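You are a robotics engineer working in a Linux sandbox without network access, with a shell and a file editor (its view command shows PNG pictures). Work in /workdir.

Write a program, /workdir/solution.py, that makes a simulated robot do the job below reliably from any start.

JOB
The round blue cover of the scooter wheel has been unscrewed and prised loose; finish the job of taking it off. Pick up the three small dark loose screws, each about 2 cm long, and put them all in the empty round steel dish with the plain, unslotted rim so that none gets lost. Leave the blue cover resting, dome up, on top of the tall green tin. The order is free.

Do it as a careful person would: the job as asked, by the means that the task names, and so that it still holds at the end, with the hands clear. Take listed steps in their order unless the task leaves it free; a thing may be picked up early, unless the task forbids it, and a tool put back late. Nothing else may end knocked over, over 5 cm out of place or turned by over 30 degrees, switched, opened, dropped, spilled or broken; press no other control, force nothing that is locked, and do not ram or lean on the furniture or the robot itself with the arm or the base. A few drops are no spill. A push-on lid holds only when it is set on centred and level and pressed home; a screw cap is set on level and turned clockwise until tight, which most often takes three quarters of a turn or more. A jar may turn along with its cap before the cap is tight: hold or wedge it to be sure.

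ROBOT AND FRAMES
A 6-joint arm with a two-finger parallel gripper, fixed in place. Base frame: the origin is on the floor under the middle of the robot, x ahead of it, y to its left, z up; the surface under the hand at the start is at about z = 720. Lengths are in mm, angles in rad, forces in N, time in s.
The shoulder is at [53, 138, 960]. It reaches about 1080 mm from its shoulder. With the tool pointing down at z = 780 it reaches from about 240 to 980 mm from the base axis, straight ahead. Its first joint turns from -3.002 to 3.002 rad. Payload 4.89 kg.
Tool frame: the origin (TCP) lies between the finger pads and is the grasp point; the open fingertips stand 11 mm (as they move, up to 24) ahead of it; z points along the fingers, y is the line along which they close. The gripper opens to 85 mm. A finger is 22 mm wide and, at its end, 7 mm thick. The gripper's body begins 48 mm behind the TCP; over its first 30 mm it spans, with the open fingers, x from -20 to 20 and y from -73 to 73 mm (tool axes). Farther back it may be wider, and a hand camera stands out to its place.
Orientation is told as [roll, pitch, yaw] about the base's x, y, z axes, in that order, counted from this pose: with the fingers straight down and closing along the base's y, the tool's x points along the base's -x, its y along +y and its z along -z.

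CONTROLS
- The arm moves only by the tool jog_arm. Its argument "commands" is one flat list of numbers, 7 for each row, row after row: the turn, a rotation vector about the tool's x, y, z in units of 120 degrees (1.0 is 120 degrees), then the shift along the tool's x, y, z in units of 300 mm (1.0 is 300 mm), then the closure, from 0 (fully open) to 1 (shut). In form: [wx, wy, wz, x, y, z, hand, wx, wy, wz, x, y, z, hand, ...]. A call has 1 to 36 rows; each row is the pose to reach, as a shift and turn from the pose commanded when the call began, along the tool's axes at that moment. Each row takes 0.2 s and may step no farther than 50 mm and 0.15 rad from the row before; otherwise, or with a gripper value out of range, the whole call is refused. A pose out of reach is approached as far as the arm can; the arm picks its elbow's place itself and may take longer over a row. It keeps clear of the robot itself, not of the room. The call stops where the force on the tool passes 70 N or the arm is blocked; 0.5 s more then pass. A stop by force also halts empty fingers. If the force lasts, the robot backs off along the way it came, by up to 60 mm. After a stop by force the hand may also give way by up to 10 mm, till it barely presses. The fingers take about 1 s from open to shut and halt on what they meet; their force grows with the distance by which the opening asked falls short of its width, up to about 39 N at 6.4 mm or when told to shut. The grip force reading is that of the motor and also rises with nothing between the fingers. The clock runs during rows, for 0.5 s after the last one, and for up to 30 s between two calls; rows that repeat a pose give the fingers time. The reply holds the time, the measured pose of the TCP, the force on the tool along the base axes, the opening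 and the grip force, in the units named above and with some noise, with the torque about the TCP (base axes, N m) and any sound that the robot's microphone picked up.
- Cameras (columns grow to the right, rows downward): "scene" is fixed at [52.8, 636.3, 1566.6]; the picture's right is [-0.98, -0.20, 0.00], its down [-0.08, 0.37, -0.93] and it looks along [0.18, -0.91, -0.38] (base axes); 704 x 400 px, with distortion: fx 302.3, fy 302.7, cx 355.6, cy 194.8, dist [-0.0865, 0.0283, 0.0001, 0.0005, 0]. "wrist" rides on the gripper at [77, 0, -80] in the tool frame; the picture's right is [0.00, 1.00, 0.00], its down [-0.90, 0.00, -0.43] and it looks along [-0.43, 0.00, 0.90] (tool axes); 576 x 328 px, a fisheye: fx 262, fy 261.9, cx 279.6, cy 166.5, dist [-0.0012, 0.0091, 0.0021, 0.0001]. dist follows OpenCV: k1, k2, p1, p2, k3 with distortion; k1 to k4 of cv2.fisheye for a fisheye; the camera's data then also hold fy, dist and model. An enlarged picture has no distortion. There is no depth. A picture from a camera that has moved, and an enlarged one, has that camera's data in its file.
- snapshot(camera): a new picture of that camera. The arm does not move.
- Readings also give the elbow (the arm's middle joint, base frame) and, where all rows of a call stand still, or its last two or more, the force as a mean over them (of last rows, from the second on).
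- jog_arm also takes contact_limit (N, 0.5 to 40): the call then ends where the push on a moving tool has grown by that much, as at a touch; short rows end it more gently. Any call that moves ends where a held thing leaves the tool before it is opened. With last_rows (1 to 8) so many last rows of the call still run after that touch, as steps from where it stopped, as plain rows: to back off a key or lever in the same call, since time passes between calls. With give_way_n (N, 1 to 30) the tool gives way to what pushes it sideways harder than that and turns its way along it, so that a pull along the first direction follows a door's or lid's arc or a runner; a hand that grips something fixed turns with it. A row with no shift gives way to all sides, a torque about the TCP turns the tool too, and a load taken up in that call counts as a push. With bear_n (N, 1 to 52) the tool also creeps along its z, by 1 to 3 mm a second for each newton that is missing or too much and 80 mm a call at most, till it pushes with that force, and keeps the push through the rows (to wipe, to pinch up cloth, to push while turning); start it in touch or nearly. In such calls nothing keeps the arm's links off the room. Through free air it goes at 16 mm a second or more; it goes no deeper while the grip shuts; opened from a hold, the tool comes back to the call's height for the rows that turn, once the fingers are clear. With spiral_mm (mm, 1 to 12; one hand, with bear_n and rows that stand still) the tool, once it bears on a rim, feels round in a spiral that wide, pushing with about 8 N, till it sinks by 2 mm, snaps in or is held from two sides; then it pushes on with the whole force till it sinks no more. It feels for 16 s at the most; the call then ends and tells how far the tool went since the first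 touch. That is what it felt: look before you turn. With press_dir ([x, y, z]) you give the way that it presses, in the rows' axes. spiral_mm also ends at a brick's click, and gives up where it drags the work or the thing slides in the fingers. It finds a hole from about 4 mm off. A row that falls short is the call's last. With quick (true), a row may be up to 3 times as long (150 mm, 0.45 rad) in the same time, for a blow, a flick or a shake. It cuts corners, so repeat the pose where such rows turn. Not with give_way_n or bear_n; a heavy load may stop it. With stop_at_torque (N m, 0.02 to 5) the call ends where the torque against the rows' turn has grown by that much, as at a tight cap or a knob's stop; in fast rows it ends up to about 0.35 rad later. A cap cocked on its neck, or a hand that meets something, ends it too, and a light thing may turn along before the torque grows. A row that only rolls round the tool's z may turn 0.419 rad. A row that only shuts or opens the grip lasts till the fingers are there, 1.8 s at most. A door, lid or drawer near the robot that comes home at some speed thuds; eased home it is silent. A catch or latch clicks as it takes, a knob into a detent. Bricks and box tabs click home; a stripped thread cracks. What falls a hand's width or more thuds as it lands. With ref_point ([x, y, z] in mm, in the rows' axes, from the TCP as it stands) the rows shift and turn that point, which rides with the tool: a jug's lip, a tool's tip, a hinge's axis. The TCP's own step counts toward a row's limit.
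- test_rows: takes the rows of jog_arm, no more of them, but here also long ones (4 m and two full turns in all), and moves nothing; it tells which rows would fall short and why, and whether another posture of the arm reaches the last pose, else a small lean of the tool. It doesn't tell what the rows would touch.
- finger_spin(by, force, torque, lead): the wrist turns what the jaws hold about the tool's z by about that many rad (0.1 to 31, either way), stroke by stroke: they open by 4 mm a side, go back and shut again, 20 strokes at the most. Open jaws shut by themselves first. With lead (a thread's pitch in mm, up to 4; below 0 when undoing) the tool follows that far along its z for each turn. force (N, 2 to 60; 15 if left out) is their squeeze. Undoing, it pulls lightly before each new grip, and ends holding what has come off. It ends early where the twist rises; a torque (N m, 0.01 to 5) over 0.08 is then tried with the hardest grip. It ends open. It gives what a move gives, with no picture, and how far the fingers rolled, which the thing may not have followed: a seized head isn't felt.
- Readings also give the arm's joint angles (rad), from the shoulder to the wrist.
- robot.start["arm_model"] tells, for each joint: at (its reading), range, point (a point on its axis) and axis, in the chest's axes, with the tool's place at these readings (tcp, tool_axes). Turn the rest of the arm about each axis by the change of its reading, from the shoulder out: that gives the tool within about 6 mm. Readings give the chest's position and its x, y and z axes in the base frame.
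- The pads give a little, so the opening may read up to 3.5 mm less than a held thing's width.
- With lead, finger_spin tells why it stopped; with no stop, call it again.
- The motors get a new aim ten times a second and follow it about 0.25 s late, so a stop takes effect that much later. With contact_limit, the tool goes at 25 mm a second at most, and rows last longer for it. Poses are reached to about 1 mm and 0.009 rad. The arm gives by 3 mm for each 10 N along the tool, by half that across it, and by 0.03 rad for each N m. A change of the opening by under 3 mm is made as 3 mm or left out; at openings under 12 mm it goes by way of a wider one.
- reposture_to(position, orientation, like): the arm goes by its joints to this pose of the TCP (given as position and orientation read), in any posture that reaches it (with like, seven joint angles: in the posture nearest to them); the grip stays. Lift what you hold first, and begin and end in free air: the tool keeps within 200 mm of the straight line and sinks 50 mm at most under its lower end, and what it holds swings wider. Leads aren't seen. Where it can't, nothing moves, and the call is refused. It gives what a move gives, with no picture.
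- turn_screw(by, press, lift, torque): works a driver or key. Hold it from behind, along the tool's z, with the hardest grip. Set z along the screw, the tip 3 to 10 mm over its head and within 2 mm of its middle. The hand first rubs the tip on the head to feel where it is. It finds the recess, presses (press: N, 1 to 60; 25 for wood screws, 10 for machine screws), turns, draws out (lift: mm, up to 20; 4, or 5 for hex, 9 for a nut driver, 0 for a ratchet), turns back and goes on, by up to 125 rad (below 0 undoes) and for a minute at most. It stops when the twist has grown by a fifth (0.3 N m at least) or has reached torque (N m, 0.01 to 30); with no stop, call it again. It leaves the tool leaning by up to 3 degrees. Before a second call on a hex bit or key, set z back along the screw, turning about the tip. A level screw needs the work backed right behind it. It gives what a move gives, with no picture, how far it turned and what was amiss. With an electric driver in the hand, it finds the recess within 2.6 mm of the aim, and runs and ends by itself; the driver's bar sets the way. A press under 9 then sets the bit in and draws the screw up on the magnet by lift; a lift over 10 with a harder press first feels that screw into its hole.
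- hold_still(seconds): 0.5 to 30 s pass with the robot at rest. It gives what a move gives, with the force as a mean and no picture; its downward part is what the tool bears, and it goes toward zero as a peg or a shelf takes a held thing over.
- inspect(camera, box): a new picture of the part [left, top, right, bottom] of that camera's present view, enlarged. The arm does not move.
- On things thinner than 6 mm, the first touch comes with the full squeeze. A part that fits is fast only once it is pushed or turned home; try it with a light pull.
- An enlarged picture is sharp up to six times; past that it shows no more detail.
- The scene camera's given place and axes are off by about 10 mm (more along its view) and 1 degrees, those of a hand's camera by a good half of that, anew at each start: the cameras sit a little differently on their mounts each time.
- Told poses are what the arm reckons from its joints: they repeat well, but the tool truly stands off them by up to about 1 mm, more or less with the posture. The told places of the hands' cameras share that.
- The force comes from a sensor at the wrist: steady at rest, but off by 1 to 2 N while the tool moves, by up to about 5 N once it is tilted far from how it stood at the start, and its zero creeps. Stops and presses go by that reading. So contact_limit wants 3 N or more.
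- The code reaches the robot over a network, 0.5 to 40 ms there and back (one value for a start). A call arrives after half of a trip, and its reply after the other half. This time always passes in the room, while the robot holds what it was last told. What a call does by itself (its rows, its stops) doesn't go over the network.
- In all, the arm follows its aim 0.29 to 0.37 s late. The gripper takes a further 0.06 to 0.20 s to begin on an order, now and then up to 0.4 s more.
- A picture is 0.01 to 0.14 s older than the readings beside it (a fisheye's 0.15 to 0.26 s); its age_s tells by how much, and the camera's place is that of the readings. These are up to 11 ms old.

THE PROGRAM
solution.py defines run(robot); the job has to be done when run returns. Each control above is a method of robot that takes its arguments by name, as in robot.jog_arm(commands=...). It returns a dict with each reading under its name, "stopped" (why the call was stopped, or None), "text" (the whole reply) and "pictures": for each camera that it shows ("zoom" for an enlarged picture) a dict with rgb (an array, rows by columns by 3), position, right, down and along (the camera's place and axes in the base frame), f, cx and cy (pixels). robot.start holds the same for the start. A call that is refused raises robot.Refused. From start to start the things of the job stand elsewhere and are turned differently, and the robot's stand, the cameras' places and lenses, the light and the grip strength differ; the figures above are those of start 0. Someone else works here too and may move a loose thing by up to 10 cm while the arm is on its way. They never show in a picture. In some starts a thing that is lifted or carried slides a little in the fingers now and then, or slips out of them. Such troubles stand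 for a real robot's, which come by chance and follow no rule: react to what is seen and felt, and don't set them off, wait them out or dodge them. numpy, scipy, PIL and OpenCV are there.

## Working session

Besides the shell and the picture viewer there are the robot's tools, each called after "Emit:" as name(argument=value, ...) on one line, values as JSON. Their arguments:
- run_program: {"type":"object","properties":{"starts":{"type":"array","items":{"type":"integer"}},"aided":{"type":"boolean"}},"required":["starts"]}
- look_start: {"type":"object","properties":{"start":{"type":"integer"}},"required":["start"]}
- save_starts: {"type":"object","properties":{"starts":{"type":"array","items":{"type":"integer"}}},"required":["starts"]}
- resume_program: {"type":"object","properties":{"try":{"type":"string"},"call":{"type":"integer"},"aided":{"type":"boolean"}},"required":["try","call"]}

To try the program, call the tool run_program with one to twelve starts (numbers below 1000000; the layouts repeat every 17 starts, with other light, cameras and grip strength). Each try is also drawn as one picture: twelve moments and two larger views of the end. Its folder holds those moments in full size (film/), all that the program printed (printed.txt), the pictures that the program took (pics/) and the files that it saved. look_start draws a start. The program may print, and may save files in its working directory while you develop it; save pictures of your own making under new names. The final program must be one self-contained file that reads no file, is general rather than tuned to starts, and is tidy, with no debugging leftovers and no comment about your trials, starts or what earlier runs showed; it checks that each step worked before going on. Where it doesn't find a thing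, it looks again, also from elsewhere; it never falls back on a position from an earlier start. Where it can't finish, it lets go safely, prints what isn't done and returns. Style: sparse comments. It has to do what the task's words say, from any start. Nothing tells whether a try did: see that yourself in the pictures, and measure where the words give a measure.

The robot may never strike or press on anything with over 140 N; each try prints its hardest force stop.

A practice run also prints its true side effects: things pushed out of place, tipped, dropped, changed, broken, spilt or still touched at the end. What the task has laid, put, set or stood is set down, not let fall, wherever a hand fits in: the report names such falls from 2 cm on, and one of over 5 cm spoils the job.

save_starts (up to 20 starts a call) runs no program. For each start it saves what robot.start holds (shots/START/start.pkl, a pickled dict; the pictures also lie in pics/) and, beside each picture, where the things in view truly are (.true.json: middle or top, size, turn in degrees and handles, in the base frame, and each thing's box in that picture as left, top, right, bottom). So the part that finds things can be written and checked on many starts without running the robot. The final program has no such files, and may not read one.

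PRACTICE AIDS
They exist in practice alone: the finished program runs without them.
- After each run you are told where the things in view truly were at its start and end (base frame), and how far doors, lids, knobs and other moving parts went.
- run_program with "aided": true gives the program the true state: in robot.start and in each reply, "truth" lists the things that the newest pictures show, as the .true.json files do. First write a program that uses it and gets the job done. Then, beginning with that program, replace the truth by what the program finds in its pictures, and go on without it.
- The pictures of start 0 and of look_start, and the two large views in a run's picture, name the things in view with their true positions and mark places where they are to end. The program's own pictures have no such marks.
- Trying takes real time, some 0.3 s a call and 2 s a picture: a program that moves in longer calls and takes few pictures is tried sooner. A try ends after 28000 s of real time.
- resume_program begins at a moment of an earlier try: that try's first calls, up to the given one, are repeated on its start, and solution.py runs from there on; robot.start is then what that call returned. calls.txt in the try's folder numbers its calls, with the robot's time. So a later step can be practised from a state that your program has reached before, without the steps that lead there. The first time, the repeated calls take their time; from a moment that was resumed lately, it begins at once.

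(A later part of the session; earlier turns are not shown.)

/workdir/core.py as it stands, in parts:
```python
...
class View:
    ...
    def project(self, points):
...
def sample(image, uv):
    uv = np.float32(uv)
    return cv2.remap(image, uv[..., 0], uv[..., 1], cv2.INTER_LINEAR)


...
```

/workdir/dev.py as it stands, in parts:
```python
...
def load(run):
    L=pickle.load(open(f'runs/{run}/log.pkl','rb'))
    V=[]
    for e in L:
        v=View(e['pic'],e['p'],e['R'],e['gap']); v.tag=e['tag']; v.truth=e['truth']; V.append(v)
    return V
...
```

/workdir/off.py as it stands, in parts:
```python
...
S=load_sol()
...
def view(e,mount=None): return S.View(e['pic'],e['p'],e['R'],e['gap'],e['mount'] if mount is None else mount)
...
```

```bash
cd /workdir && cat core.py
```

```text
"""Put the three cover screws into the steel dish and rest the wheel cover on the green tin."""
import itertools

import cv2
import numpy as np
from scipy import ndimage, optimize
from scipy.spatial import cKDTree
from scipy.spatial.transform import Rotation as Rot

UP = np.array([0.0, 0.0, 1.0])
DOWN = np.diag([-1.0, 1.0, -1.0])
FULL_GAP = 85.0
BENCH_HEIGHT = 720.0
SCREW_COUNT = 3
SURE_SCORE, LIKELY_SCORE = 0.58, 0.47
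HOVER = 55.0
LINK_RADIUS = 62.0
DISH_SHIFT = 40.0

# Round things as (radius, height) profiles, in mm.
DISH = ((75.0, 42.0), (63.5, 14.0))
COVER = ((134.5, 0.0), (133.5, 2.0), (64.0, 17.3), (40.0, 20.0), (5.0, 21.5))
TIN = ((74.7, 0.0), (74.7, 178.0))
HEAD = ((5.9, 15.8), (6.0, 17.4), (5.2, 18.8), (3.0, 19.9))
SHANK = ((2.6, 0.0), (2.9, 0.7), (2.9, 15.8))
WHEEL = ((0, 88), (30, 79), (67, 67), (79, 53), (117, 53), (125, 75), (132, 88), (155, 92), (172, 94), (187, 91),
         (198, 85), (210, 71), (217, 47), (208, 18))
WHEEL_RADIUS, WHEEL_HEIGHT = 217.0, 94.0

# The cover is pinched at this radius and height, with the fingers sloped like its flange.
PINCH_RADIUS, PINCH_HEIGHT, FLANGE_SLOPE = 112.0, 3.8, 0.07
PINCH_GAP, RELEASE_GAP, RIM_APPROACH = 20.0, 32.0, 64.0
SEAT_DEPTH = 7.0
# High enough for a cover that sags in the fingers to clear the tin.
CARRY_HEIGHT = 90.0

# Viewpoints over the bench: TCP, then yaw, pitch and roll of the hand.
SURVEY = (
    ((620, 0, 1100), (1.1, 0.0, 0.0)),
    ((620, 0, 1100), (0.0, 0.3, 0.0)),
    ((620, 0, 1100), (-1.1, 0.0, 0.0)),
    ((600, -250, 1100), (-0.3, 0.1, -0.4)),
    ((520, -560, 1110), (-0.5, 0.0, 0.0)),
    ((560, -280, 1110), (0.0, 0.0, 0.0)),
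    ((720, -120, 1080), (0.0, -0.2, 0.35)),
    ((740, 130, 1100), (0.0, -0.2, -0.3)),
    ((780, 30, 1060), (0.0, -0.25, 0.0)),
)
# Stands for close views: the swing round the place and the hand's lean.
FRONT_STANDS = ((-0.7, 0.15), (0.7, 0.15))
TOP_STANDS = ((1.4, 0.0), (0.0, -0.35), (-1.4, 0.0))
WORK_LOW, WORK_HIGH = (380.0, -950.0), (1130.0, 450.0)
TURNING_PLACES = ((520, -50, 1120), (560, -200, 1150))
SIDE_POSTURE = (-0.4, 0.4, 0.0, 2.3, 1.2, -2.0, 1.5)


class Trouble(Exception):
    """A step did not work."""


# ---------------------------------------------------------------- geometry

def unit(v):
    return v / np.linalg.norm(v, axis=-1, keepdims=True)


def turn(rotvec):
    return Rot.from_rotvec(rotvec).as_matrix()


def toward(heading):
    return np.array([np.cos(heading), np.sin(heading), 0.0])


def outward(point):
    return toward(np.arctan2(point[1], point[0]))


def apart(a, b):
    return float(np.hypot(a[0] - b[0], a[1] - b[1]))


def ranges(points, centre):
    return np.hypot(points[..., 0] - centre[0], points[..., 1] - centre[1])


def hand_down(yaw=0.0, lean=0.0, way=UP):
    """Fingers down, turned by yaw, their tips then leaned toward a level direction."""
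    return turn(lean * np.cross(way, UP)) @ turn(yaw * UP) @ DOWN


def hand_level(heading, normal=UP):
    """Fingers toward the heading, sloped to pinch the flange of a cover with this normal."""
    inward = unit(np.cross(toward(heading - np.pi / 2), -normal))
    z = inward * np.cos(FLANGE_SLOPE) + normal * np.sin(FLANGE_SLOPE)
    x = unit(np.cross(z, normal))
    return np.column_stack([x, np.cross(z, x), z])


def frame_on(axis):
    a = unit(np.cross(axis, np.eye(3)[np.argmin(abs(axis))]))
    return a, np.cross(axis, a)


def solid(profile, base, axis=UP, n=48):
    """Points on a body of revolution."""
    a, b = frame_on(axis)
    t = np.arange(n) * 2 * np.pi / n
    ring = np.cos(t)[:, None] * a + np.sin(t)[:, None] * b
    return np.concatenate([base + r * ring + h * axis for r, h in profile])


def densely(profile, step):
    """The profile with points about a step apart."""
    corners = np.array(profile, float)
    return np.vstack([np.linspace(a, b, int(np.linalg.norm(b - a) / step) + 2) for a, b in zip(corners, corners[1:])])


def plane_grid(low, high, step, z=0.0):
    x, y = np.meshgrid(np.arange(low[0], high[0], step), np.arange(low[1], high[1], step), indexing='ij')
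    return np.stack([x, y, np.full_like(x, z)], -1)


def finger_reach(gap):
    """How far the fingertips stand ahead of the TCP at this opening."""
    return 24.0 - 13.0 * (max(gap, 0.0) / FULL_GAP) ** 2.5


def fingertips(gap):
    """Corners of the fingertips in the tool frame."""
    return np.array(list(itertools.product((-11, 11), (-gap / 2 - 7, gap / 2 + 7), [finger_reach(gap)])))


def hand_spheres(gap):
    """The gripper, camera and wrist as rows of (x, y, z, radius) in the tool frame."""
    half, tip = gap / 2, finger_reach(gap)
    finger = [(x, half + r - 0.5, tip - z, r) for x in (-7.5, 0, 7.5) for z, r in ((4, 4), (12, 4), (22, 6), (32, 6))]
    finger += [(0, half + 12, tip - 47, 14), (0, half + 18, tip - 66, 18), (0, half / 2 + 28, -68, 22)]
    body = [(0, 0, z, 43) for z in range(-95, -300, -35)] + [(77, 0, -86, 26), (50, 0, -105, 25)]
    return np.array(finger + [(x, -y, z, r) for x, y, z, r in finger] + body, float)


def between(start, end, n):
    """n poses on the straight way from one pose to another, the first left out."""
    (p, R), (q, S) = start, end
    w = Rot.from_matrix(R.T @ S).as_rotvec()
    return [(p + (q - p) * t, R @ turn(w * t)) for t in np.arange(1, n + 1) / n]


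# ---------------------------------------------------------------- pictures

class View:
    """A picture of the hand camera with its projection, corrected for the mount's error."""

    def __init__(self, pic, tcp, tool, gap, mount):
        self.pic, self.tcp, self.tool, self.gap = pic, tcp, tool, gap
        self.rgb = np.ascontiguousarray(pic['rgb'])
        self.h, self.w = self.rgb.shape[:2]
        self.f = np.array([pic['f'], pic.get('fy', pic['f'])], float)
        self.c = np.array([pic['cx'], pic['cy']], float) - 0.5
        self.fisheye = pic.get('model') == 'fisheye'
        self.k = np.array(pic.get('dist', np.zeros(4)), float)
        self.set_mount(mount)
        self.clear = self._clear_pixels()

    def set_mount(self, mount):
        told = np.column_stack([self.pic['right'], self.pic['down'], self.pic['along']])
        self.axes = turn(self.tool @ mount[3:]) @ told
        self.pos = self.pic['position'] + self.tool @ mount[:3]

    def _clear_pixels(self):
        """Mask of what is neither gripper nor the lens's dark border."""
        mask = np.ones((self.h, self.w), np.uint8)
        half, tip = self.gap / 2, finger_reach(self.gap)
        boxes = (((-13, 13), (half - 1.5, half + 10), (tip - 42, tip + 2)),
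                 ((-14, 14), (half - 1.5, half + 17), (tip - 50, tip - 22)),
                 ((-20, 20), (half - 6, half + 31), (tip - 70, tip - 46)),
                 ((-20, 20), (0, 70), (-75, -50)))
        for side, box in itertools.product((-1, 1), boxes):
            grid = np.array(list(itertools.product(*[np.linspace(*span, 4) for span in box])))
            uv = self.project(self.tcp + grid * [1, side, 1] @ self.tool.T)
            cv2.fillConvexPoly(mask, cv2.convexHull(np.int32(np.clip(uv, -2e4, 2e4))), 0)
        if self.fisheye:
            v, u = np.mgrid[:self.h, :self.w]
            mask[np.hypot(u - self.c[0], v - self.c[1]) > 0.485 * self.w] = 0
        mask[[0, -1]] = mask[:, [0, -1]] = 0
        return mask

    def _radius(self, t):
        k, t2 = self.k, t * t
        return t * (1 + t2 * (k[0] + t2 * (k[1] + t2 * (k[2] + t2 * k[3]))))

    def project(self, points):
        d = (points - self.pos) @ self.axes
        if self.fisheye:
            r = np.hypot(d[..., 0], d[..., 1]) + 1e-9
            scale = self._radius(np.minimum(np.arctan2(r, d[..., 2]), 1.7)) / r
        else:
            scale = 1 / np.maximum(d[..., 2], 1e-3)
        return d[..., :2] * scale[..., None] * self.f + self.c

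    def local_rays(self, uv):
        m = (uv - self.c) / self.f
        if not self.fisheye:
            return unit(np.concatenate([m, np.ones_like(m[..., :1])], -1))
        r = np.linalg.norm(m, axis=-1, keepdims=True) + 1e-9
        t = r.copy()
        for _ in range(5):
            t += r - self._radius(t)
        return np.concatenate([m / r * np.sin(t), np.cos(t)], -1)

    def shows(self, point):
        return bool(sample(self.clear, self.project(point)[None, None])[0, 0])


def sample(image, uv):
    uv = np.float32(uv)
    return cv2.remap(image, uv[..., 0], uv[..., 1], cv2.INTER_LINEAR)


def smooth(image, sigma):
    return cv2.GaussianBlur(np.float32(image), (0, 0), sigma)


def square(n):
    return np.ones((n, n), np.uint8)


def edge_field(image, blur, soft):
    """Edges as doubled-angle vectors whose length saturates at 1, whatever the lighting."""
    log = smooth(np.log(image + 10.0), blur)
    gx, gy = (cv2.Sobel(log, cv2.CV_32F, *d, scale=0.125) for d in ((1, 0), (0, 1)))
    gx, gy = (np.dstack([g.mean(-1), 3 * (g[..., 0] - g[..., 2])]) for g in (gx, gy))
    energy = (gx * gx + gy * gy).sum(-1) + soft ** 2
    return np.dstack([(gx * gx - gy * gy).sum(-1) / energy, 2 * (gx * gy).sum(-1) / energy])


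# ---------------------------------------------------------------- the room

def meet(a, da, b, db):
    """Nearest approach of ray pairs: point, angular miss, both ranges, sine of the parallax."""
    n, d = np.cross(da, db), b - a
    s = np.linalg.norm(n, axis=1) + 1e-9
    ta, tb = np.sum(np.cross(d, db) * n, 1) / s ** 2, np.sum(np.cross(d, da) * n, 1) / s ** 2
    return a + da * ta[:, None], np.sum(d * n, 1) / s / (np.hypot(ta, tb) + 1e-9), ta, tb, s


def calibrate(views):
    """The error of the camera's mount and a cloud of points, from features shared by the views."""
    sift = cv2.SIFT_create(2000, contrastThreshold=0.02, enable_precise_upscale=True)
    features = []
    for view in views:
        big = cv2.resize(view.rgb, None, fx=2, fy=2, interpolation=cv2.INTER_CUBIC)
        grey = cv2.createCLAHE(2.0, (8, 5)).apply(cv2.cvtColor(big, cv2.COLOR_RGB2GRAY))
        keys, desc = sift.detectAndCompute(grey, cv2.resize(view.clear, None, fx=2, fy=2))
        if len(keys) > 20:
            uv = np.array([k.pt for k in keys]) / 2 - 0.25
            features.append((view, view.local_rays(uv), np.sqrt(desc / desc.sum(1, keepdims=True))))
    pairs = []
    for (a, ra, da), (b, rb, db) in itertools.combinations(features, 2):
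        likeness = da @ db.T
        second, first = (1 - np.partition(likeness, -2, axis=1)[:, -2:]).T
        unique = first < 0.64 * second
        ra, rb = ra[unique], rb[likeness.argmax(1)[unique]]
        _, miss, ta, tb, s = meet(a.pos, ra @ a.axes.T, b.pos, rb @ b.axes.T)
        ok = (abs(miss) < 0.06) & (np.minimum(ta, tb) > 150) & (np.maximum(ta, tb) < 800) & (s > 0.1)
        pairs.append((a, ra[ok], b, rb[ok]))
    if sum(len(pair[1]) for pair in pairs) < 200:
        raise Trouble('the pictures share too few features')
    scale = np.array([1, 1, 1, 0.002, 0.002, 0.002])

    def triangulate(x):
        for view in views:
            view.set_mount(x * scale)
        met = [meet(a.pos, ra @ a.axes.T, b.pos, rb @ b.axes.T) for a, ra, b, rb in pairs]
        return np.concatenate([m[0] for m in met]), 1000 * np.concatenate([m[1] for m in met])

    x = np.zeros(6)
    for spread in (12, 4, 1.5):
        x = optimize.least_squares(lambda x: triangulate(x)[1], x, loss='cauchy', f_scale=spread).x
    points, miss = triangulate(x)
    points = points[abs(miss) < 3]
    return x * scale, points[cKDTree(points).query(points, 4)[0][:, -1] < 22]


def likeness_at(views, grid, heights):
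    """For each height, how alike the views look at the places of the grid."""
    images = [np.dstack([smooth(np.log(view.rgb + 12.0), 1.0), np.float32(view.clear)]) for view in views]
    likeness = []
    for height in heights:
        level = grid + height * UP
        total = squares = weight = weights = 0.0
        for view, image in zip(views, images):
            flat = sample(image, view.project(level))
            w = (flat[..., 3] > 0.99) * np.float32(np.clip(unit(view.pos - level)[..., 2] - 0.35, 0, 1))
            detail = flat[..., :3] - smooth(flat[..., :3], 2.3)
            detail *= (w / np.sqrt(smooth((detail ** 2).sum(-1), 1.4) + 2e-4))[..., None]
            total, squares = total + detail, squares + (detail ** 2).sum(-1)
            weight, weights = weight + w, weights + w * w
        likeness.append(smooth(((total ** 2).sum(-1) - squares) / (weight ** 2 - weights + 0.3), 1.8))
    return np.array(likeness)


def find_surfaces(views, wheel):
    """Points on top of things, and points on the largest level surface well above the bench."""
    grid, heights = plane_grid(WORK_LOW, WORK_HIGH, 4.5), wheel[2] + np.arange(0, 290, 6.5)
    likeness = likeness_at(views, grid, heights)
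    best, sure = likeness.argmax(0), likeness.max(0) > 0.3
    tops = (grid + heights[best][..., None] * UP)[sure]
    raised = sure & (heights[best] > wheel[2] + 60) & (ranges(grid, wheel) > WHEEL_RADIUS + 55)
    index = np.argmax(np.bincount(best[raised], minlength=1))
    parts = ndimage.label(ndimage.binary_opening(raised & (abs(best - index) <= 1), square(3)))[0]
    board = (parts > 0) & (np.bincount(parts.ravel())[parts] > 150)
    if not board.any():
        raise Trouble('the raised board is not in sight')
    steps = np.linspace(-6, 6, 7)
    sharpness = likeness_at(views, grid, heights[index] + steps)[:, board & (best == index)].mean(1)
    a, b, _ = np.polyfit(steps, sharpness, 2)
    return tops, fill_board(views, grid[board] + (heights[index] + np.clip(-b / (2 * a), -6, 6)) * UP)


def fill_board(views, patches):
    """Points all over the board that the patches lie on, out to the edge where its light top ends."""
    low, high = patches.min(0), patches.max(0)
    y = np.arange(low[1], high[1] + 4, 4.5)
    slants = np.arange(-0.12, 0.12, 0.006)[:, None] * (y - y.mean())
    x = (low[0] + np.arange(-60.0, 30.0)[:, None, None] + slants).reshape(-1, len(y))
    edges, contrast = np.stack(np.broadcast_arrays(x, y, low[2]), -1), 0.0
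    for view in views:
        log = np.log(view.rgb.mean(-1, dtype=np.float32) + 10)
        inner, outer = (view.project(edges + (d, 0, 0)) for d in (2.5, -2.5))
        contrast += (np.tanh(4 * (sample(log, inner) - sample(log, outer))) * sample(view.clear, inner)).sum(1)
    return np.concatenate([edges[contrast.argmax()] + (d, 0, 0) for d in np.arange(0, high[0] - low[0], 4.5)])


def commonest_level(z):
    counts, edges = np.histogram(z, np.arange(z.min() - 5, z.max() + 6))
    level = edges[ndimage.gaussian_filter1d(counts * 1.0, 1.5).argmax()]
    for _ in range(6):
        level = np.median(z[abs(z - level) < 6])
    return float(level)


def find_wheel(cloud, table):
    """Middle of the wheel that lies on the bench."""
    high = cloud[(cloud[:, 2] > table + 40) & (cloud[:, 2] < table + WHEEL_HEIGHT + 8)]
    section = cKDTree(densely(WHEEL, 0.5))

    def misfit(xy):
        off = section.query(np.column_stack([ranges(high, xy), high[:, 2] - table]), distance_upper_bound=20)[0]
        return -np.sum(1 / (1 + (off / 4) ** 2))
< truncated lines 352-537 >
...(x):
        return Cover(x[:3], np.r_[x[3:], 100.0])

    x = find_by_outline(views, 'blue', lambda x: cover(x).silhouette(), height, lambda point: np.r_[point, 0, 0],
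                        None if expected is None else np.r_[expected, 0, 0])
    return None if x is None else cover(x)


def fit_held_cover(view, cover):
    """The cover, tipped about the fingers as the view shows it."""
    def tipped(angles):
        swing = turn(np.r_[angles, 0] / 100)
        return Cover(view.tcp + swing @ (cover.centre - view.tcp), swing @ cover.normal)

    patches = [p for p in outlines(view, 'blue') if np.median(abs(outline_error(*p, cover.silhouette()))) < 25]
    return tipped(fit_outlines(patches, lambda angles: tipped(angles).silhouette(), np.zeros(2), (6, 1.2), 0.3))


def find_tin(views, table, expected=None):
    """The foot of the upright green tin, or None."""
    xy = find_by_outline(views, 'green', lambda xy: solid(TIN, np.r_[xy, table]), table + TIN[1][1] / 2,
                         lambda point: point[:2], None if expected is None else expected[:2])
    return None if xy is None else np.r_[xy, table]


# ---------------------------------------------------------------- the screws

class Screw:
    """A screw on a level surface, by its axis from tip to head: standing on either end, or lying."""

    def __init__(self, xy, level, axis, score=0.0):
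        self.level, self.axis, self.score = level, axis, score
        self.standing = abs(axis[2]) > 0.9
        self.centre = np.array([xy[0], xy[1], level + (10.0 if self.standing else 4.6)])
        self.heading = np.arctan2(axis[1], axis[0])

    def points(self, part=HEAD + SHANK, n=8):
        return solid(part, self.centre - 10 * self.axis, self.axis, n)

    def grasp(self, R):
        """For the hand turned so: the TCP, the opening, and how far the pads overlap the screw's higher end."""
        end = self.centre + 7 * np.sign(self.axis[2]) * self.axis
        across = (self.points() - end) @ R[:, 1]
        middle, gap = end + R[:, 1] * (across.min() + across.max()) / 2, np.ptp(across) + 16
        lowest = (np.vstack([fingertips(12.0), fingertips(gap)]) @ R.T)[:, 2].min()
        z = self.level + (5.0 if self.standing else 0.7) - lowest
        x = np.linspace(-9, 9, 19)
        depth = (middle[2] - z - R[2, 0] * x) / R[2, 2]
        bite = np.minimum(finger_reach(12.0) - depth, 11 - abs(x))
        i = np.argmax(np.minimum(bite, 8) - 0.05 * abs(x))
        return middle - R[:, 0] * x[i] - R[:, 2] * depth[i], float(gap), bite[i]

    def outline(self, view):
        """Pixels along the silhouette, and its normals there."""
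        hulls = [cv2.convexHull(np.float32(view.project(self.points(part, 20))))[:, 0] for part in (HEAD, SHANK)]
        points, normals = [], []
        for hull, other, count in zip(hulls, hulls[::-1], (30, 32)):
            side = np.roll(hull, -1, 0) - hull
            length = np.linalg.norm(side, axis=1)
            ends = np.cumsum(length)
            at = (np.arange(count) + 0.5) / count * ends[-1]
            i = np.searchsorted(ends, at)
            p = hull[i] + side[i] * (1 - (ends[i] - at) / length[i])[:, None]
            edge = np.roll(other, -1, 0) - other
            outside = ((p[:, None] - other) * edge[:, ::-1] * [1, -1]).sum(-1).max(1) > 0
            points.append(p[outside])
            normals.append(unit(side[i][outside] @ [[0, -1], [1, 0]]))
        return np.concatenate(points), np.concatenate(normals)


def fit_screw(views, xy, level, reach, faint=False):
    """The screw within reach of xy whose silhouette lies best on the edges in the views.

    faint is for sharp views of a screw that may lie in shadow or be hidden from one side.
    """
    soft, shading, slack = (0.018, 0.15, 4.0) if faint else (0.05, 0.3, 1.0)
    spot, half = np.array([xy[0], xy[1], level + 8.0]), 96
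    v, u = np.mgrid[-half:half, -half:half]
    patches = []
    for view in views:
        if view.shows(spot) and np.linalg.norm(spot - view.pos) < 560:
            uv = view.project(spot)
            zoom = 3 / np.linalg.norm(view.project(spot + view.axes[:, 0]) - uv)
            where = np.dstack([u, v]) / zoom + uv
            patch = sample(smooth(view.rgb, max(0.3, 0.4 / zoom)), where)
            log, seen = np.log(patch.mean(-1) + 10), sample(view.clear, where)[..., None]
            fields = [np.dstack([edge_field(patch, s, soft / s), smooth(log, s)]) * seen for s in (2.2, 1.0)]
            patches.append((view, uv, zoom, fields))
    if not patches:
        return Screw(xy, level, UP)
    weights = np.minimum(np.arange(len(patches)) + 1, max(len(patches) - 1, 1) if faint else 1) ** 2

    def best_near(xy, axis, reach, step, fine):
        screw = Screw(xy, level, axis)
        shifts = plane_grid((-reach, -reach), (reach + step / 2,) * 2, step).reshape(-1, 3)
        scores = []
        for view, uv, zoom, fields in patches:
            points, normals = screw.outline(view)
            moved = view.project(screw.centre + shifts) - view.project(screw.centre)
            at = (points - uv + moved[:, None]) * zoom + half
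            edge, outer, inner = (sample(fields[fine], at + d * normals) for d in (0, 4, -4))
            nx, ny = normals.T
            aligned = edge[..., 0] * (nx * nx - ny * ny) + edge[..., 1] * 2 * nx * ny
            scores.append(np.mean((1 - shading) * aligned + shading * np.tanh(4 * (outer - inner)[..., 2]), 1))
        scores = np.average(np.sort(scores, 0), 0, weights)
        return Screw(screw.centre + shifts[scores.argmax()], level, axis, float(scores.max()))

    def best(screws):
        return max(screws, key=lambda screw: screw.score)

    def lying(heading):
        return unit(toward(heading) + 0.192 * UP)

    rough = best(best_near(xy, lying(heading), reach, 0.75, 0) for heading in np.arange(24) * np.pi / 12)
    starts = [(rough.centre, lying(rough.heading + d)) for d in np.linspace(-0.15, 0.15, 5)]
    starts += [(best_near(xy, axis, reach, 0.75, 0).centre, axis) for axis in (UP, -UP)]
    return best(best_near(centre, axis, slack, 0.2, 1) for centre, axis in starts)


def dark_spots(views, level, low, high):
    """Places on a level where the views agree on a screw-sized dark patch, those that stand alone first."""
    ring = np.int32(np.round([16 * toward(a)[:2] for a in np.arange(12) * np.pi / 6]))
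    maps = []
    for height in (5.0, 15.0):
        grid = plane_grid(np.subtract(low, 20), np.add(high, 20), 1.0, level + height)
        total = count = 0.0
        for view in views:
            uv = view.project(grid)
            log = smooth(np.log(sample(view.rgb, uv)[..., :2].mean(-1) + 10), 2.0)
            around = np.sort([np.roll(log, shift, (0, 1)) for shift in ring], 0)
            darker = np.array([around[:6].mean(0), around[4:10].mean(0)]) - log
            seen = cv2.erode(sample(view.clear, uv), square(15)) * (np.linalg.norm(grid - view.pos, axis=-1) < 560)
            total, count = total + seen * np.minimum(darker, 0.9), count + seen
        maps.append(total / np.maximum(count, min(2, len(views))))
    spots = []
    for darkness in np.max(maps, 0):
        blob = smooth(darkness, 2.0)
        peaks = np.argwhere(((blob > 0.1) & (blob == cv2.dilate(blob, square(13))))[20:-20, 20:-20]) + 20
        places = grid[tuple(peaks[np.argsort(-blob[tuple(peaks.T)])].T)][:, :2]
        spots += [xy for xy in places if not spots or ranges(np.array(spots), xy).min() > 8]
    return spots


def find_screws(views, level, low, high, wanted, least, reach=6.0):
    """Screws on a level that score at least so much, at places that wanted() accepts, best first."""
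    spots = [xy for xy in dark_spots(views, level, low, high) if wanted(xy)][:24]
    screws = []
    for screw in sorted((fit_screw(views, xy, level, reach) for xy in spots), key=lambda s: -s.score):
        if screw.score > least and all(apart(screw.centre, other.centre) > 13 for other in screws):
            screws.append(screw)
    note('screws', level, [(s.centre[:2], s.score) for s in screws])
    return screws


def clutter_round(screw, views):
    """Points on what lies next to the screw: where no view shows the bare surface."""
    grid = plane_grid(screw.centre - 54, screw.centre + 54, 3.0, screw.level)
    ring = abs(ranges(grid, screw.centre) - 22) < 7
    layers = np.array([grid + height * UP for height in (0, 6, 13, 20)])
    shown, bare = np.zeros((2, *layers.shape[:3]), bool)
    for view in views:
        log = smooth(np.log(view.rgb + 12.0), 3.0)
        colour, seen = (np.array([sample(image, view.project(at)) for at in layers]) for image in (log, view.clear))
        off = colour - np.median(colour[0][ring], 0)
        shown |= seen > 0
        bare |= (seen > 0) & (abs(off).max(-1) + np.ptp(off, axis=-1) < 0.4)
    points = layers[1:][np.logical_and.accumulate(shown & ~bare)[1:]]
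    return points[ranges(points, screw.centre) > 14]


# ---------------------------------------------------------------- the arm

class Arm:
    def __init__(self, robot):
        self.robot = robot
        self.mount = np.zeros(6)
        self.asked_gap = FULL_GAP
        self._read(robot.start)
        self.view = View(robot.start['pictures']['wrist'], self.p, self.R, self.gap, self.mount)
        model = robot.start['arm_model']
        chest, axes = np.array(robot.start['chest position']), np.array(robot.start['chest axes'])
        self.zero = np.array(model['at'])
        self.lowest, self.highest = np.array(model['range']).T
        self.joints = np.flatnonzero(self.highest > self.lowest)
        self.pivots, self.axes = np.array(model['point']) @ axes + chest, np.array(model['axis']) @ axes
        self.tip = np.array(model['tcp']) @ axes + chest, (np.array(model['tool_axes']) @ axes).T

    def _read(self, reply):
        self.p = np.array(reply['position'], float)
        self.R = Rot.from_euler('xyz', reply['orientation']).as_matrix() @ DOWN
        self.q = np.array(reply['joint angles'], float)
        self.gap = reply['finger_gap']
        self.stopped = reply['stopped']
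        self.force = np.array(reply['ft_force'])  # note(

    @property
    def pose(self):
        return self.p, self.R

    def holding(self):
        return self.asked_gap == 0 and self.gap > 2.5

    def _chain(self, q):
        """The joints' places and axes at these angles, and the tool's pose."""
        turned, shift, pivots, axes = np.eye(3), np.zeros(3), [], []
        steps = turn(self.axes * (q - self.zero)[:, None])
        for i in self.joints:
            pivots.append(turned @ self.pivots[i] + shift)
            axes.append(turned @ self.axes[i])
            turned = turned @ steps[i]
            shift = pivots[-1] - turned @ self.pivots[i]
        return np.array(pivots), np.array(axes), turned @ self.tip[0] + shift, turned @ self.tip[1]

    def links(self, q):
        """Points along the middle of the forearm and the wrist."""
        elbow, wrist, knuckle = self._chain(q)[0][2:5]
        return np.vstack([np.linspace(elbow, wrist, 10), np.linspace(wrist, knuckle, 4)])

    def solve(self, p, R, seed=None, margin=0.08):
        """Joint angles for a pose, near the seed and that far from the joints' ends, or None."""
        q = np.array(self.q if seed is None else seed, float)
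        low, high = self.lowest + margin, self.highest - margin
        low[3] = max(low[3], 0.3)
        for _ in range(40):
            pivots, axes, tcp, tool = self._chain(q)
            error = np.r_[p - tcp, 300 * Rot.from_matrix(R @ tool.T).as_rotvec()]
            if np.linalg.norm(error) < 0.5:
                return q
            J = np.vstack([np.cross(axes, tcp - pivots).T, 300 * axes.T])
            step = np.linalg.solve(J.T @ J + 50 * np.eye(len(self.joints)), J.T @ error)
            step *= min(1, 0.4 / abs(step).max())
            q[self.joints] = np.clip(q[self.joints] + step, low[self.joints], high[self.joints])
        return None

    def _rows(self, poses):
        closure = 1 - self.asked_gap / FULL_GAP
        return [float(v) for p, R in poses for v in
                (*Rot.from_matrix(self.R.T @ R).as_rotvec() / np.radians(120), *self.R.T @ (p - self.p) / 300, closure)]

    def follow(self, poses, step=40.0, touch=None):
        """Go through the poses and settle, or stop at a touch of so many N. True if the last was reached."""
        way = []
        for (p, R), (q, S) in zip([self.pose] + poses, poses):
            angle = Rot.from_matrix(R.T @ S).magnitude()
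            way += between((p, R), (q, S), int(max(np.linalg.norm(q - p) / step, angle / (0.003 * max(step, 15)))) + 1)
        way += poses[-1:] * 2
        extra = {} if touch is None else {'contact_limit': touch}
        for first in range(0, len(way), 36):
            part = way[first:first + 36]
            self._read(self.robot.jog_arm(commands=self._rows(part), **extra))
            if self.stopped or np.linalg.norm(self.p - part[-1][0]) > 8:
                note('short', poses[-1][0], self.p, self.stopped[:75] if self.stopped else None, self.force)
                return False
        return True

    def move(self, p, R=None, step=40.0, touch=None):
        return self.follow([(np.array(p, float), self.R if R is None else R)], step, touch)

    def can_pass(self, *poses):
        """Whether the arm can go through these poses without meeting itself or a joint's end."""
        way = [pose for a, b in zip((self.pose,) + poses, poses) for pose in between(a, b, 8)]
        try:
            return 'short' not in self.robot.test_rows(commands=self._rows(way))['text']
        except self.robot.Refused:
            return False

    def reposture(self, p, R, q):
        angles = Rot.from_matrix(R @ DOWN).as_euler('xyz')
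        try:
            self._read(self.robot.reposture_to(position=p.tolist(), orientation=angles.tolist(), like=q.tolist()))
        except self.robot.Refused:
            note('refused')
            return False
        return np.linalg.norm(self.p - p) < 8

    def grip(self, gap):
        self.asked_gap = gap
        for _ in range(2):
            self._read(self.robot.jog_arm(commands=self._rows([self.pose])))
            if gap == 0 or abs(self.gap - gap) < 4:
                break

    def look(self):
        picture = self.robot.snapshot(camera='wrist')['pictures']['wrist']
        self.view = View(picture, self.p, self.R, self.gap, self.mount)
        return self.view

    def zoom(self, point, radius):
        """An enlarged view of a ball round the point."""
        view = self.view
        local = view.tcp + view.tool @ self.R.T @ (point - self.p)
        half = int(np.clip(view.f[0] * radius / np.linalg.norm(local - view.pos), 30, view.h // 2 - 1))
        u, v = np.int32(np.clip(view.project(local), half, np.array([view.w, view.h]) - half)).tolist()
        picture = self.robot.inspect(camera='wrist', box=[u - half, v - half, u + half, v + half])['pictures']['zoom']
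        return View(picture, self.p, self.R, self.gap, self.mount)
```

```bash
cd /workdir && sed -n 228,290p job.py; echo ------; cat foot.py foot_resume.py foot_near.py final.sh build.sh; echo -----; cat t42.py t43.py; cat off.py
```

```text
            arm.move(arm.p + 110 * UP, R, 20.0)
        arm.grip(FULL_GAP)
        self.view_dish()

    def plan_grasp(self, screw, clutter):
        """The hand's turn that takes the screw most surely, or None."""
        tall = self.bench.obstacles(over=screw.level + 36)
        low = Obstacles(clutter, [screw.centre - 100 * UP])
        radial, missed = np.arctan2(screw.centre[1], screw.centre[0]), self.missed_at(screw)
        if screw.standing:
            yaws = [(radial + d, 0.0) for d in np.arange(-8, 9) * np.pi / 16]
        else:
            square_on = radial + (screw.heading - radial + np.pi / 2) % np.pi - np.pi / 2
            skew_costs = (0, 3, 8, 20, 22, 16, 12, 16, 22, 20, 8, 3)
            yaws = [(square_on + k * np.pi / 12, skew_costs[k % 12]) for k in range(-15, 16)]
        leans = list(itertools.product((0.06, 0.12, 0.24, 0.38, 0.55, 0.72, 0.9), np.arange(12) * np.pi / 6))
        options = []
        for (yaw, cost), (lean, way) in itertools.product(yaws, [(0.0, 0.0)] + leans):
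            R = hand_down(yaw, lean, toward(yaw + way))
            p, gap, bite = screw.grasp(R)
            if abs(yaw - radial) < 2.6 and bite > 2 and tall.clearance([(p, R)], gap) > 2:
                poses = between((p - HOVER * R[:, 2], R), (p, R), 8)
                room = tall.clearance(poses, gap)
                cost += 15 * lean + 25 * abs(R[2, 1]) + 1.5 * abs(yaw - radial) - 4 * min(bite, 5)
                cost += 18 * sum(Rot.from_matrix(R.T @ S).magnitude() < 0.4 for S in missed)
                cost -= np.interp(room, (2, 8, 22), (-20, 8, 22))
                cost -= np.interp(low.clearance(poses, gap), (-3, 2, 10), (-22, 0, 6))
                options += [(cost, p, R)] if room > 2 + 7 * lean else []
        for _, p, R in sorted(options, key=lambda option: option[0]):
            postures = (self.arm.solve(q, R) for q in (p + 10 * outward(p), p - HOVER * R[:, 2]))
            if all(q is not None and tall.distance(self.arm.links(q)) > LINK_RADIUS for q in postures):
                note('grasp', p, R[:, 2], R[:, 1], screw.grasp(R)[1:], tall.clearance([(p, R)], 28), low.clearance([(p, R)], 28))
                return R
        return None

    def pick(self, screw, views):
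        """Take the screw and lift it; its points in the tool frame, or None."""
        arm, clutter, tries = self.arm, clutter_round(screw, views), len(self.missed_at(screw))
        R = self.plan_grasp(screw, clutter) if tries < 5 else None
        if R is None:
            note('no grasp', screw.centre, tries)
            self.doubtful.append(screw)
            if screw.level == self.room.table and apart(screw.centre, self.bench.dish) < 170:
                self.shift_dish(screw.centre)
            return None
        self.misses.append((screw.centre, R))
        (p, gap, _), back = screw.grasp(R), -R[:, 2]
        arm.grip(gap)
        if not self.bench.travel(p + HOVER * back, R, screw.points(), clutter):
            return None

        # A screw that does not show here has been moved, unless the dish or a tool hides it.
        view = arm.zoom(screw.centre, 30)
        note('hover', self.refit(screw, [view], 5.0).score)
        if self.refit(screw, [view], 5.0).score > LIKELY_SCORE:
            screw = self.refit(screw, views + [view], 3.0)
        elif tries == 0 and screw.level == self.room.board:
            return None
        p = screw.grasp(R)[0]
        if not arm.follow([(p + 30 * back, R), (p, R)], 8.0, touch=5.0) and np.linalg.norm(arm.p - p) > 2.5 + 2 * tries:
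            arm.move(p + HOVER * back, R, 15.0)
            return None
        arm.grip(0.0)
------


# ---- dev only
import pickle, time, traceback
_LOG, _TXT, _T = [], [], [0.0]
def _fmt(x):
    if isinstance(x, (float, np.floating)): return f'{x:.2f}'
    if isinstance(x, np.ndarray): return '[' + ' '.join(f'{v:.1f}' if abs(x).max() > 3 else f'{v:.3f}' for v in x.ravel()) + ']'
    if isinstance(x, (list, tuple)): return '(' + ', '.join(_fmt(v) for v in x) + ')'
    return str(x)[:110]
def note(*a):
    _TXT.append(f'{_T[0]:6.1f} #{len(_LOG)-1} ' + ' '.join(_fmt(x) for x in a))
class _Spy:
    def __init__(s, robot): s.r = robot; s.start = robot.start; s.Refused = robot.Refused; s.truth = None
    def __getattr__(s, n):
        def call(**k):
            r = getattr(s.r, n)(**k)
            _T[0] = r.get('time', _T[0]); _Spy.truth = r.get('truth')
            for l in r['text'].split('\n'):
                if any(w in l for w in ('sound', 'thud', 'heard')): note('SOUND', l)
            return r
        return call
_init = View.__init__
def _vinit(s, pic, tcp, tool, gap, mount):
    _init(s, pic, tcp, tool, gap, mount)
    _LOG.append(dict(pic=pic, p=tcp, R=tool, gap=gap, mount=mount, truth=getattr(_Spy, 'truth', None), tag=f'{_T[0]}'))
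View.__init__ = _vinit
_run = run
def run(robot):
    t = time.process_time()
    try:
        _run(_Spy(robot))
    except Exception:
        print(traceback.format_exc()[-900:])
    finally:
        note('cpu', time.process_time() - t)
        open('notes.txt', 'w').write('\n'.join(_TXT) + '\n')
        pickle.dump(_LOG, open('log.pkl', 'wb'))

_MODEL = {'at': [-0.28257, -0.00768, 0.0, 1.76296, 1.75545, 1.5708, -0.28187], 'range': [[-2.96706, 2.96706], [-1.65806, 1.95477], [0.0, 0.0], [0.03491, 2.86234], [-1.15192, 4.76475], [-2.96706, 2.96706], [-3.05433, 3.05433]], 'point': [[60.0, 0.0, 0.0], [98.5, 132.5, 0.0], [98.5, 132.5, 0.0], [58.8, 7.6, 425.0], [428.9, -99.8, 353.1], [464.3, 22.2, 353.1], [560.3, -5.7, 253.1]], 'axis': [[0.0, 0.0, 1.0], [0.2788, 0.9603, 0.0], [0.0, 0.0, 0.0], [0.2788, 0.9603, 0.0], [-0.2788, -0.9603, 0.0], [-0.9603, 0.2788, -0.0002], [0.0002, 0.0, -1.0]], 'slides': [False, False, False, False, False, False, False], 'tcp': [560.4, -5.7, 111.0], 'tool_axes': [[-1.0, 0.0008, -0.0002], [0.0008, 1.0, 0.0], [0.0002, 0.0, -1.0]]}
_run2 = run
_sinit = ScrewTask.__init__
def _sinit2(self, bench):
    _sinit(self, bench); self.carried = self.stored = 2
ScrewTask.__init__ = _sinit2
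CoverTask.run = lambda self: None
_count = [0]
_next = ScrewTask.next_screw
def _limited(self):
    if len(_LOG) > 60: raise Trouble('test ends')
    return _next(self)
ScrewTask.next_screw = _limited
ScrewTask.search_spots = (lambda f: lambda self: f(self)[:4])(ScrewTask.search_spots)
ScrewTask.shift_dish = lambda self, place: False
def run(robot):
    s = robot.start
    if 'arm_model' not in s:
        s['arm_model'] = _MODEL
    robot.jog_arm(commands=[0, 0, 0, 0, 0, -0.1, 0] * 6)
    r = robot.jog_arm(commands=[0, 0, 0, 0, 0, 0, 0])
    s.update({k: v for k, v in r.items() if k != 'pictures'})
    s['pictures'] = robot.snapshot(camera='wrist')['pictures']
    _run2(robot)
_deliver = ScrewTask.deliver
_left = [1]
def _dropper(self, held):
    arm = self.arm
    if _left[0] > 0 and arm.p[2] > 840 and self.carried == 2:
        _left[0] -= 1
        rng = np.random.default_rng(int(abs(arm.p[1] * 1000 + arm.mount[0] * 1e4)))
        ob = self.bench.obstacles()
        for _ in range(50):
            q = self.bench.dish + rng.uniform(81, 88) * toward(rng.normal(0.15, 0.5))
            if q[0] < self.room.edge - 8: break
        R = hand_down(np.arctan2(q[1], q[0]))
        for z in (800, 820, 850, 880, 900):
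            q[2] = z
            if ob.clearance([(q, R)], 30) > 8: break
        self.bench.travel(np.r_[q[:2], 910], R); arm.move(q, R, 15.0)
        arm.grip(30.0)
        arm.move(np.r_[q[:2], 910], R)
        arm.look()
        note('DROPPED', q)
        return False
    return _deliver(self, held)
ScrewTask.deliver = _dropper
CoverTask.run = lambda self: None
cat core.py job.py | grep -v 'note(' > solution.py && python3 -c "import solution" && awk 'length > 120 {print FILENAME": "FNR": "length}' solution.py
cat core.py job.py foot.py > solution.py && python3 -c "import solution"
-----
from off import *
import glob,re
data=[]
for d in sorted(glob.glob('runs/0[1-5]*')):
    if int(d[5:8])<19 or not os.path.exists(d+'/notes.txt'): continue
    N=open(d+'/notes.txt').read().split('\n'); L=None; prev=0; board=None
    for i,l in enumerate(N):
        w=l.split()
        if len(w)<3: continue
        k=int(w[1][1:])
        if w[2]=='room':
            nums=re.sub(r'\[.*?\]','',l).split(); table,board=float(nums[3]),float(nums[4])
        if w[2]=='confirm':
            v=[np.array(a.split(),float) for a in re.findall(r'\[(.*?)\]',l)]
            if len(v)>=2 and len(v[0])==3 and v[0][2]>800:
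                L=L or pickle.load(open(d+'/log.pkl','rb'))
                idx=[j for j in range(prev+1,k+1) if L[j]['pic'].get('model')!='fisheye']
                nxt=[]
                for m in N[i+1:]:
                    if ' confirm ' in m: break
                    nxt.append(m)
                closed=[m for m in nxt if ' closed ' in m]
                truth=[t for j in idx for t in (L[j]['truth'] or []) if t['name']=='cover screw' and np.hypot(*(np.array(t['centre'])[:2]-v[0][:2]))<12]
                if idx: data.append(dict(run=d[5:],k=k,xy=v[0][:2],level=board,views=[L[j] for j in idx],old=float(w[-1]),kind=w[-2],gap=float(closed[0].split()[-1]) if closed else None,truth=truth[0] if truth else None))
        prev=k
for e in data:
    for v in e['views']: v['truth']=None
st=[e for e in data if e['kind']!='L' and e['old']>0.7]
keep=[e for e in data if not(e['kind']!='L' and e['old']>0.7)]+st[::4]
print(len(data),len(keep)); pickle.dump(keep,open('cache/close.pkl','wb'))
from off import *
from multiprocessing import Pool
D=pickle.load(open('cache/close.pkl','rb'))
def f(i):
    e=D[i]; V=[view(v) for v in e['views']]
    return [(s.centre,s.axis,s.score) for s in (S.fit_screw(V,e['xy'],e['level'],8.0,fa) for fa in (False,True))]
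if __name__=='__main__':
    cv2.setNumThreads(1)
    R=Pool(2).map(f,range(len(D))); pickle.dump(R,open('cache/close_fit.pkl','wb'))
    true=[i for i,e in enumerate(D) if e['truth'] or e['old']>0.58 or (e['gap'] or 0)>9]
    for name,sel in (('standing',[i for i in true if D[i]['kind']!='L']),('lying',[i for i in true if D[i]['kind']=='L']),('other',[i for i in range(len(D)) if i not in true])):
        a=np.array([[R[i][0][2],R[i][1][2],np.linalg.norm(R[i][0][0]-R[i][1][0])] for i in sel])
        print(name,len(sel)); print(np.percentile(a,[0,5,25,50,75,95,100],axis=0).T.round(2))
        if name=='lying':
            for i in sel:
                if np.linalg.norm(R[i][0][0]-R[i][1][0])>1.0 or R[i][1][2]<0.64: print('  ',i,D[i]['run'],len(D[i]['views']),R[i][0][0].round(1),round(R[i][0][2],2),R[i][1][0].round(1),round(R[i][1][2],2),D[i]['gap'],D[i]['truth'] and D[i]['truth']['centre'])
        if name=='other':
            for i in sorted(sel,key=lambda i:-R[i][1][2])[:12]: print('  ',i,D[i]['run'],len(D[i]['views']),R[i][0][0].round(1),round(R[i][0][2],2),round(R[i][1][2],2))
import pickle, numpy as np, cv2, sys, os
from PIL import Image
import importlib.util
def load_sol():
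    src=open('core.py').read()+open('job.py').read()
    import types
    m=types.ModuleType('sol'); m.note=lambda *a: None
    exec(compile(src,'sol','exec'),m.__dict__); return m
S=load_sol()
def log(run): return pickle.load(open(f'runs/{run}/log.pkl','rb'))
def view(e,mount=None): return S.View(e['pic'],e['p'],e['R'],e['gap'],e['mount'] if mount is None else mount)
def survey(run):
    f=f'cache/{run}.pkl'; os.makedirs('cache',exist_ok=True)
    L=log(run); V=[view(e) for e in L[1:10]]
    if not os.path.exists(f):
        pickle.dump(S.calibrate(V),open(f,'wb'))
    mount,cloud=pickle.load(open(f,'rb'))
    for v in V: v.set_mount(mount)
    return L,V,mount,cloud
def ortho(V,z,low,high,step=1.0):
    g=S.plane_grid(low,high,step,z); t=0;w=0
    for v in V:
        uv=v.project(g); s=S.sample(v.clear,uv)*np.clip(S.unit(v.pos-g)[...,2],0,1)**8
        t=t+S.sample(v.rgb,uv)*s[...,None]; w=w+s
    return np.uint8(t/(w[...,None]+1e-9))
```

```bash
cd /workdir && cat runs/048_start770107/calls.txt | cut -c1-150 | sed -n 60,130p; cat runs/048_start770107/printed.txt
```

```text
60 118.9 s jog_arm
61 120.7 s jog_arm
62 123.7 s jog_arm
63 125.3 s jog_arm
64 125.3 s snapshot
65 126.7 s jog_arm
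66 128.6 s jog_arm
67 129.8 s jog_arm
68 132.0 s jog_arm
69 133.8 s jog_arm
70 135.5 s jog_arm
71 135.5 s snapshot
72 136.8 s jog_arm
73 136.8 s inspect
74 138.8 s jog_arm
75 141.2 s jog_arm
76 141.2 s snapshot
77 144.7 s jog_arm
78 144.7 s snapshot
79 147.0 s jog_arm
80 147.0 s snapshot
81 153.7 s jog_arm
82 153.7 s inspect
83 157.2 s jog_arm
84 157.2 s inspect
85 161.7 s jog_arm
86 164.8 s jog_arm
87 164.8 s inspect
88 168.2 s jog_arm
89 169.8 s jog_arm
90 172.0 s jog_arm
91 173.8 s jog_arm
92 175.5 s jog_arm
93 177.2 s jog_arm
94 177.2 s inspect
95 180.7 s jog_arm
96 180.7 s inspect
97 183.5 s jog_arm
98 183.5 s inspect
99 186.3 s jog_arm
100 186.3 s snapshot
101 189.9 s jog_arm
102 189.9 s snapshot
103 192.3 s jog_arm
104 192.3 s snapshot
105 199.5 s jog_arm
106 199.6 s inspect
107 203.1 s jog_arm
108 203.1 s inspect
109 206.2 s jog_arm
110 206.2 s inspect
111 208.9 s jog_arm
112 208.9 s snapshot
113 212.4 s jog_arm
114 212.4 s snapshot
115 214.7 s jog_arm
116 214.7 s snapshot
117 222.1 s jog_arm
118 222.1 s inspect
119 225.8 s jog_arm
120 225.8 s inspect
121 228.9 s jog_arm
122 228.9 s inspect
123 232.0 s jog_arm
124 232.0 s snapshot
125 235.5 s jog_arm
126 235.5 s snapshot
127 237.8 s jog_arm
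128 237.8 s snapshot
129 246.1 s jog_arm
130 246.1 s snapshot
Gave up a step: no other loose screw was found.
Not done: only 2 of 3 screws are in the dish.
```

```bash
cd /workdir && sed -n 288,330p job.py; python3 t43.py
```

```text
            arm.move(p + HOVER * back, R, 15.0)
            return None
        arm.grip(0.0)
        note('closed', screw.centre, screw.heading, screw.score, arm.p - p, arm.gap)
        held = (screw.points() - arm.p) @ arm.R
        if not 3.5 < arm.gap < 23:
            arm.grip(gap)
        arm.follow([(p + 4 * UP, R), (p + 35 * back, R)], 15.0)
        return held if arm.holding() else None

    def view_dish(self):
        """Look into the dish from above and note where it and the screws in it are."""
        bench, arm = self.bench, self.arm
        for spot in bench.spots(bench.dish):
            bench.aim_at(spot + 20 * UP, 330.0, 0.0, -0.1)
            dish = find_dish([arm.look()], self.room.table, spot[:2] - 200, spot[:2] + 200)
            if dish is not None:
                break
        else:
            raise Trouble('the steel dish was not found')
        bench.dish, self.in_dish, radius = dish, [], DISH[0][0]
        for swing in (0.0, -0.9, 0.9):
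            bench.aim_at(dish + 20 * UP, 330.0, swing, -0.1)
            found = find_screws([arm.zoom(dish + 20 * UP, 85)], dish[2] + DISH[1][1], dish[:2] - radius,
                                dish[:2] + radius, lambda xy: apart(xy, dish) < radius, 0.55, 9.0)
            found = [screw for screw in found if apart(screw.centre, dish) < DISH[1][0]]
            self.in_dish = max(self.in_dish, found, key=len)
            if len(self.in_dish) >= min(self.carried, SCREW_COUNT):
                return

    @staticmethod
    def release_pose(held, R, spot):
        """The TCP at which the held screw, or else a fingertip, is just over the spot."""
        lowest = (np.vstack([held, fingertips(np.ptp(held[:, 1]) + 12)]) @ R.T)[:, 2].min()
        return np.r_[(spot - R @ held.mean(0))[:2], spot[2] + 0.7 - lowest]

    def plan_release(self, held, blocked):
        """The pose that sets the held screw on a free part of the dish's floor."""
        floor, gap = self.bench.dish + DISH[1][1] * UP, np.ptp(held[:, 1]) + 12
        obstacles = self.bench.obstacles(*[screw.points() for screw in self.in_dish])
        shifts = [np.zeros(3)] + [r * toward(a) for r in (15, 30) for a in np.arange(10) * np.pi / 5]
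        options = []
        for shift, yaw, lean in itertools.product(shifts, (0.0, -0.6, 0.6), (0.0, 0.2, 0.4)):
standing 83
[[0.59 0.67 0.84 0.87 0.89 0.9  0.91]
 [0.61 0.69 0.87 0.9  0.91 0.93 0.94]
 [0.   0.   0.   0.   0.1  0.28 0.8 ]]
lying 25
[[0.5  0.61 0.69 0.74 0.75 0.77 0.78]
 [0.59 0.69 0.74 0.76 0.77 0.8  0.81]
 [0.   0.   0.   0.2  0.28 1.21 2.82]]
   185 040_start226 2 [920.1  25.4 854. ] 0.6 [921.4  25.1 854. ] 0.73 11.6 [921.0, 25.0, 855.0]
   200 049_start770107 3 [1046.2  -52.8  854.7] 0.5 [1049.   -53.1  854.7] 0.59 None [1049.0, -52.0, 855.0]
other 170
[[ 0.19  0.28  0.34  0.36  0.39  0.5   0.52]
 [ 0.23  0.29  0.36  0.38  0.44  0.56  0.59]
 [ 0.    0.    0.2   0.76  2.89  6.13 16.41]]
   175 040_start208 3 [ 906.2 -317.   854.1] 0.52 0.59
   91 035_start208 3 [ 906.4 -316.6  854.6] 0.52 0.59
   54 024_start68 3 [ 905.6 -316.   854.5] 0.5 0.58
   120 036_start208 3 [ 906.4 -316.9  854.6] 0.52 0.57
   177 040_start208 3 [ 906.5 -316.8  854.1] 0.52 0.57
   23 023_start68 3 [ 905.8 -316.   854.8] 0.51 0.57
   45 023_start85 3 [ 905.9 -315.8  855.2] 0.49 0.57
   68 024_start85 3 [ 906.  -316.   854.4] 0.5 0.57
   117 036_start208 3 [ 906.4 -316.8  854.6] 0.52 0.56
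   94 035_start208 3 [ 906.1 -316.8  854.6] 0.5 0.56
   34 023_start83 3 [ 905.6 -266.2  854.7] 0.47 0.55
   19 022_start83 3 [ 905.4 -266.4  854.5] 0.49 0.55
```

```bash
cd /workdir && cat > t44.py <<'EOF'
from off import *
D=pickle.load(open('cache/close.pkl','rb')); R=pickle.load(open('cache/close_fit.pkl','rb'))
true=[i for i,e in enumerate(D) if e['truth'] or e['old']>0.58 or (e['gap'] or 0)>9]
rows=[]
for i in sorted(true,key=lambda i:R[i][1][2])[:8]:
    print(i,D[i]['run'],D[i]['kind'],len(D[i]['views']),R[i][0][0].round(1),round(R[i][0][2],2),round(R[i][1][2],2),D[i]['gap'])
    ims=[]
    for e in D[i]['views'][:3]:
        v=view(e); uv=v.project(R[i][1][0]); 
        z=np.linalg.norm(v.project(R[i][1][0]+v.axes[:,0])-uv)
        g=np.dstack(np.meshgrid(np.arange(-70,70),np.arange(-70,70)))*z/2.5+uv
        ims.append(S.sample(v.rgb,g))
    while len(ims)<3: ims.append(np.zeros_like(ims[0]))
    rows.append(np.vstack(ims))
i=175
ims=[]
for e in D[i]['views'][:3]:
    v=view(e); uv=v.project(R[i][1][0]); z=np.linalg.norm(v.project(R[i][1][0]+v.axes[:,0])-uv)
    ims.append(S.sample(v.rgb,np.dstack(np.meshgrid(np.arange(-70,70),np.arange(-70,70)))*z/1.3+uv))
rows.append(np.vstack(ims))
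Image.fromarray(np.hstack(rows)).save('v/low.png')
EOF
python3 t44.py
```

```text
200 049_start770107 L 3 [1046.2  -52.8  854.7] 0.5 0.59 None
9 022_start77 1.68 2 [858.6 -41.2 855.6] 0.59 0.61 11.6
25 023_start69 3.25 2 [834.5  46.3 854.5] 0.62 0.63 11.7
2 021_start57 1.83 2 [873.6  43.6 854.6] 0.63 0.65 11.6
50 023_start87 2.17 2 [894.6  67.1 854.1] 0.67 0.67 11.7
4 021_start66 2.09 2 [877.8  54.1 854.4] 0.66 0.69 11.5
202 050_start770107 L 2 [1038.7  -60.4  853.6] 0.65 0.69 20.5
7 022_start77 None 2 [799.8 -79.6 861. ] 0.68 0.71 11.6
```

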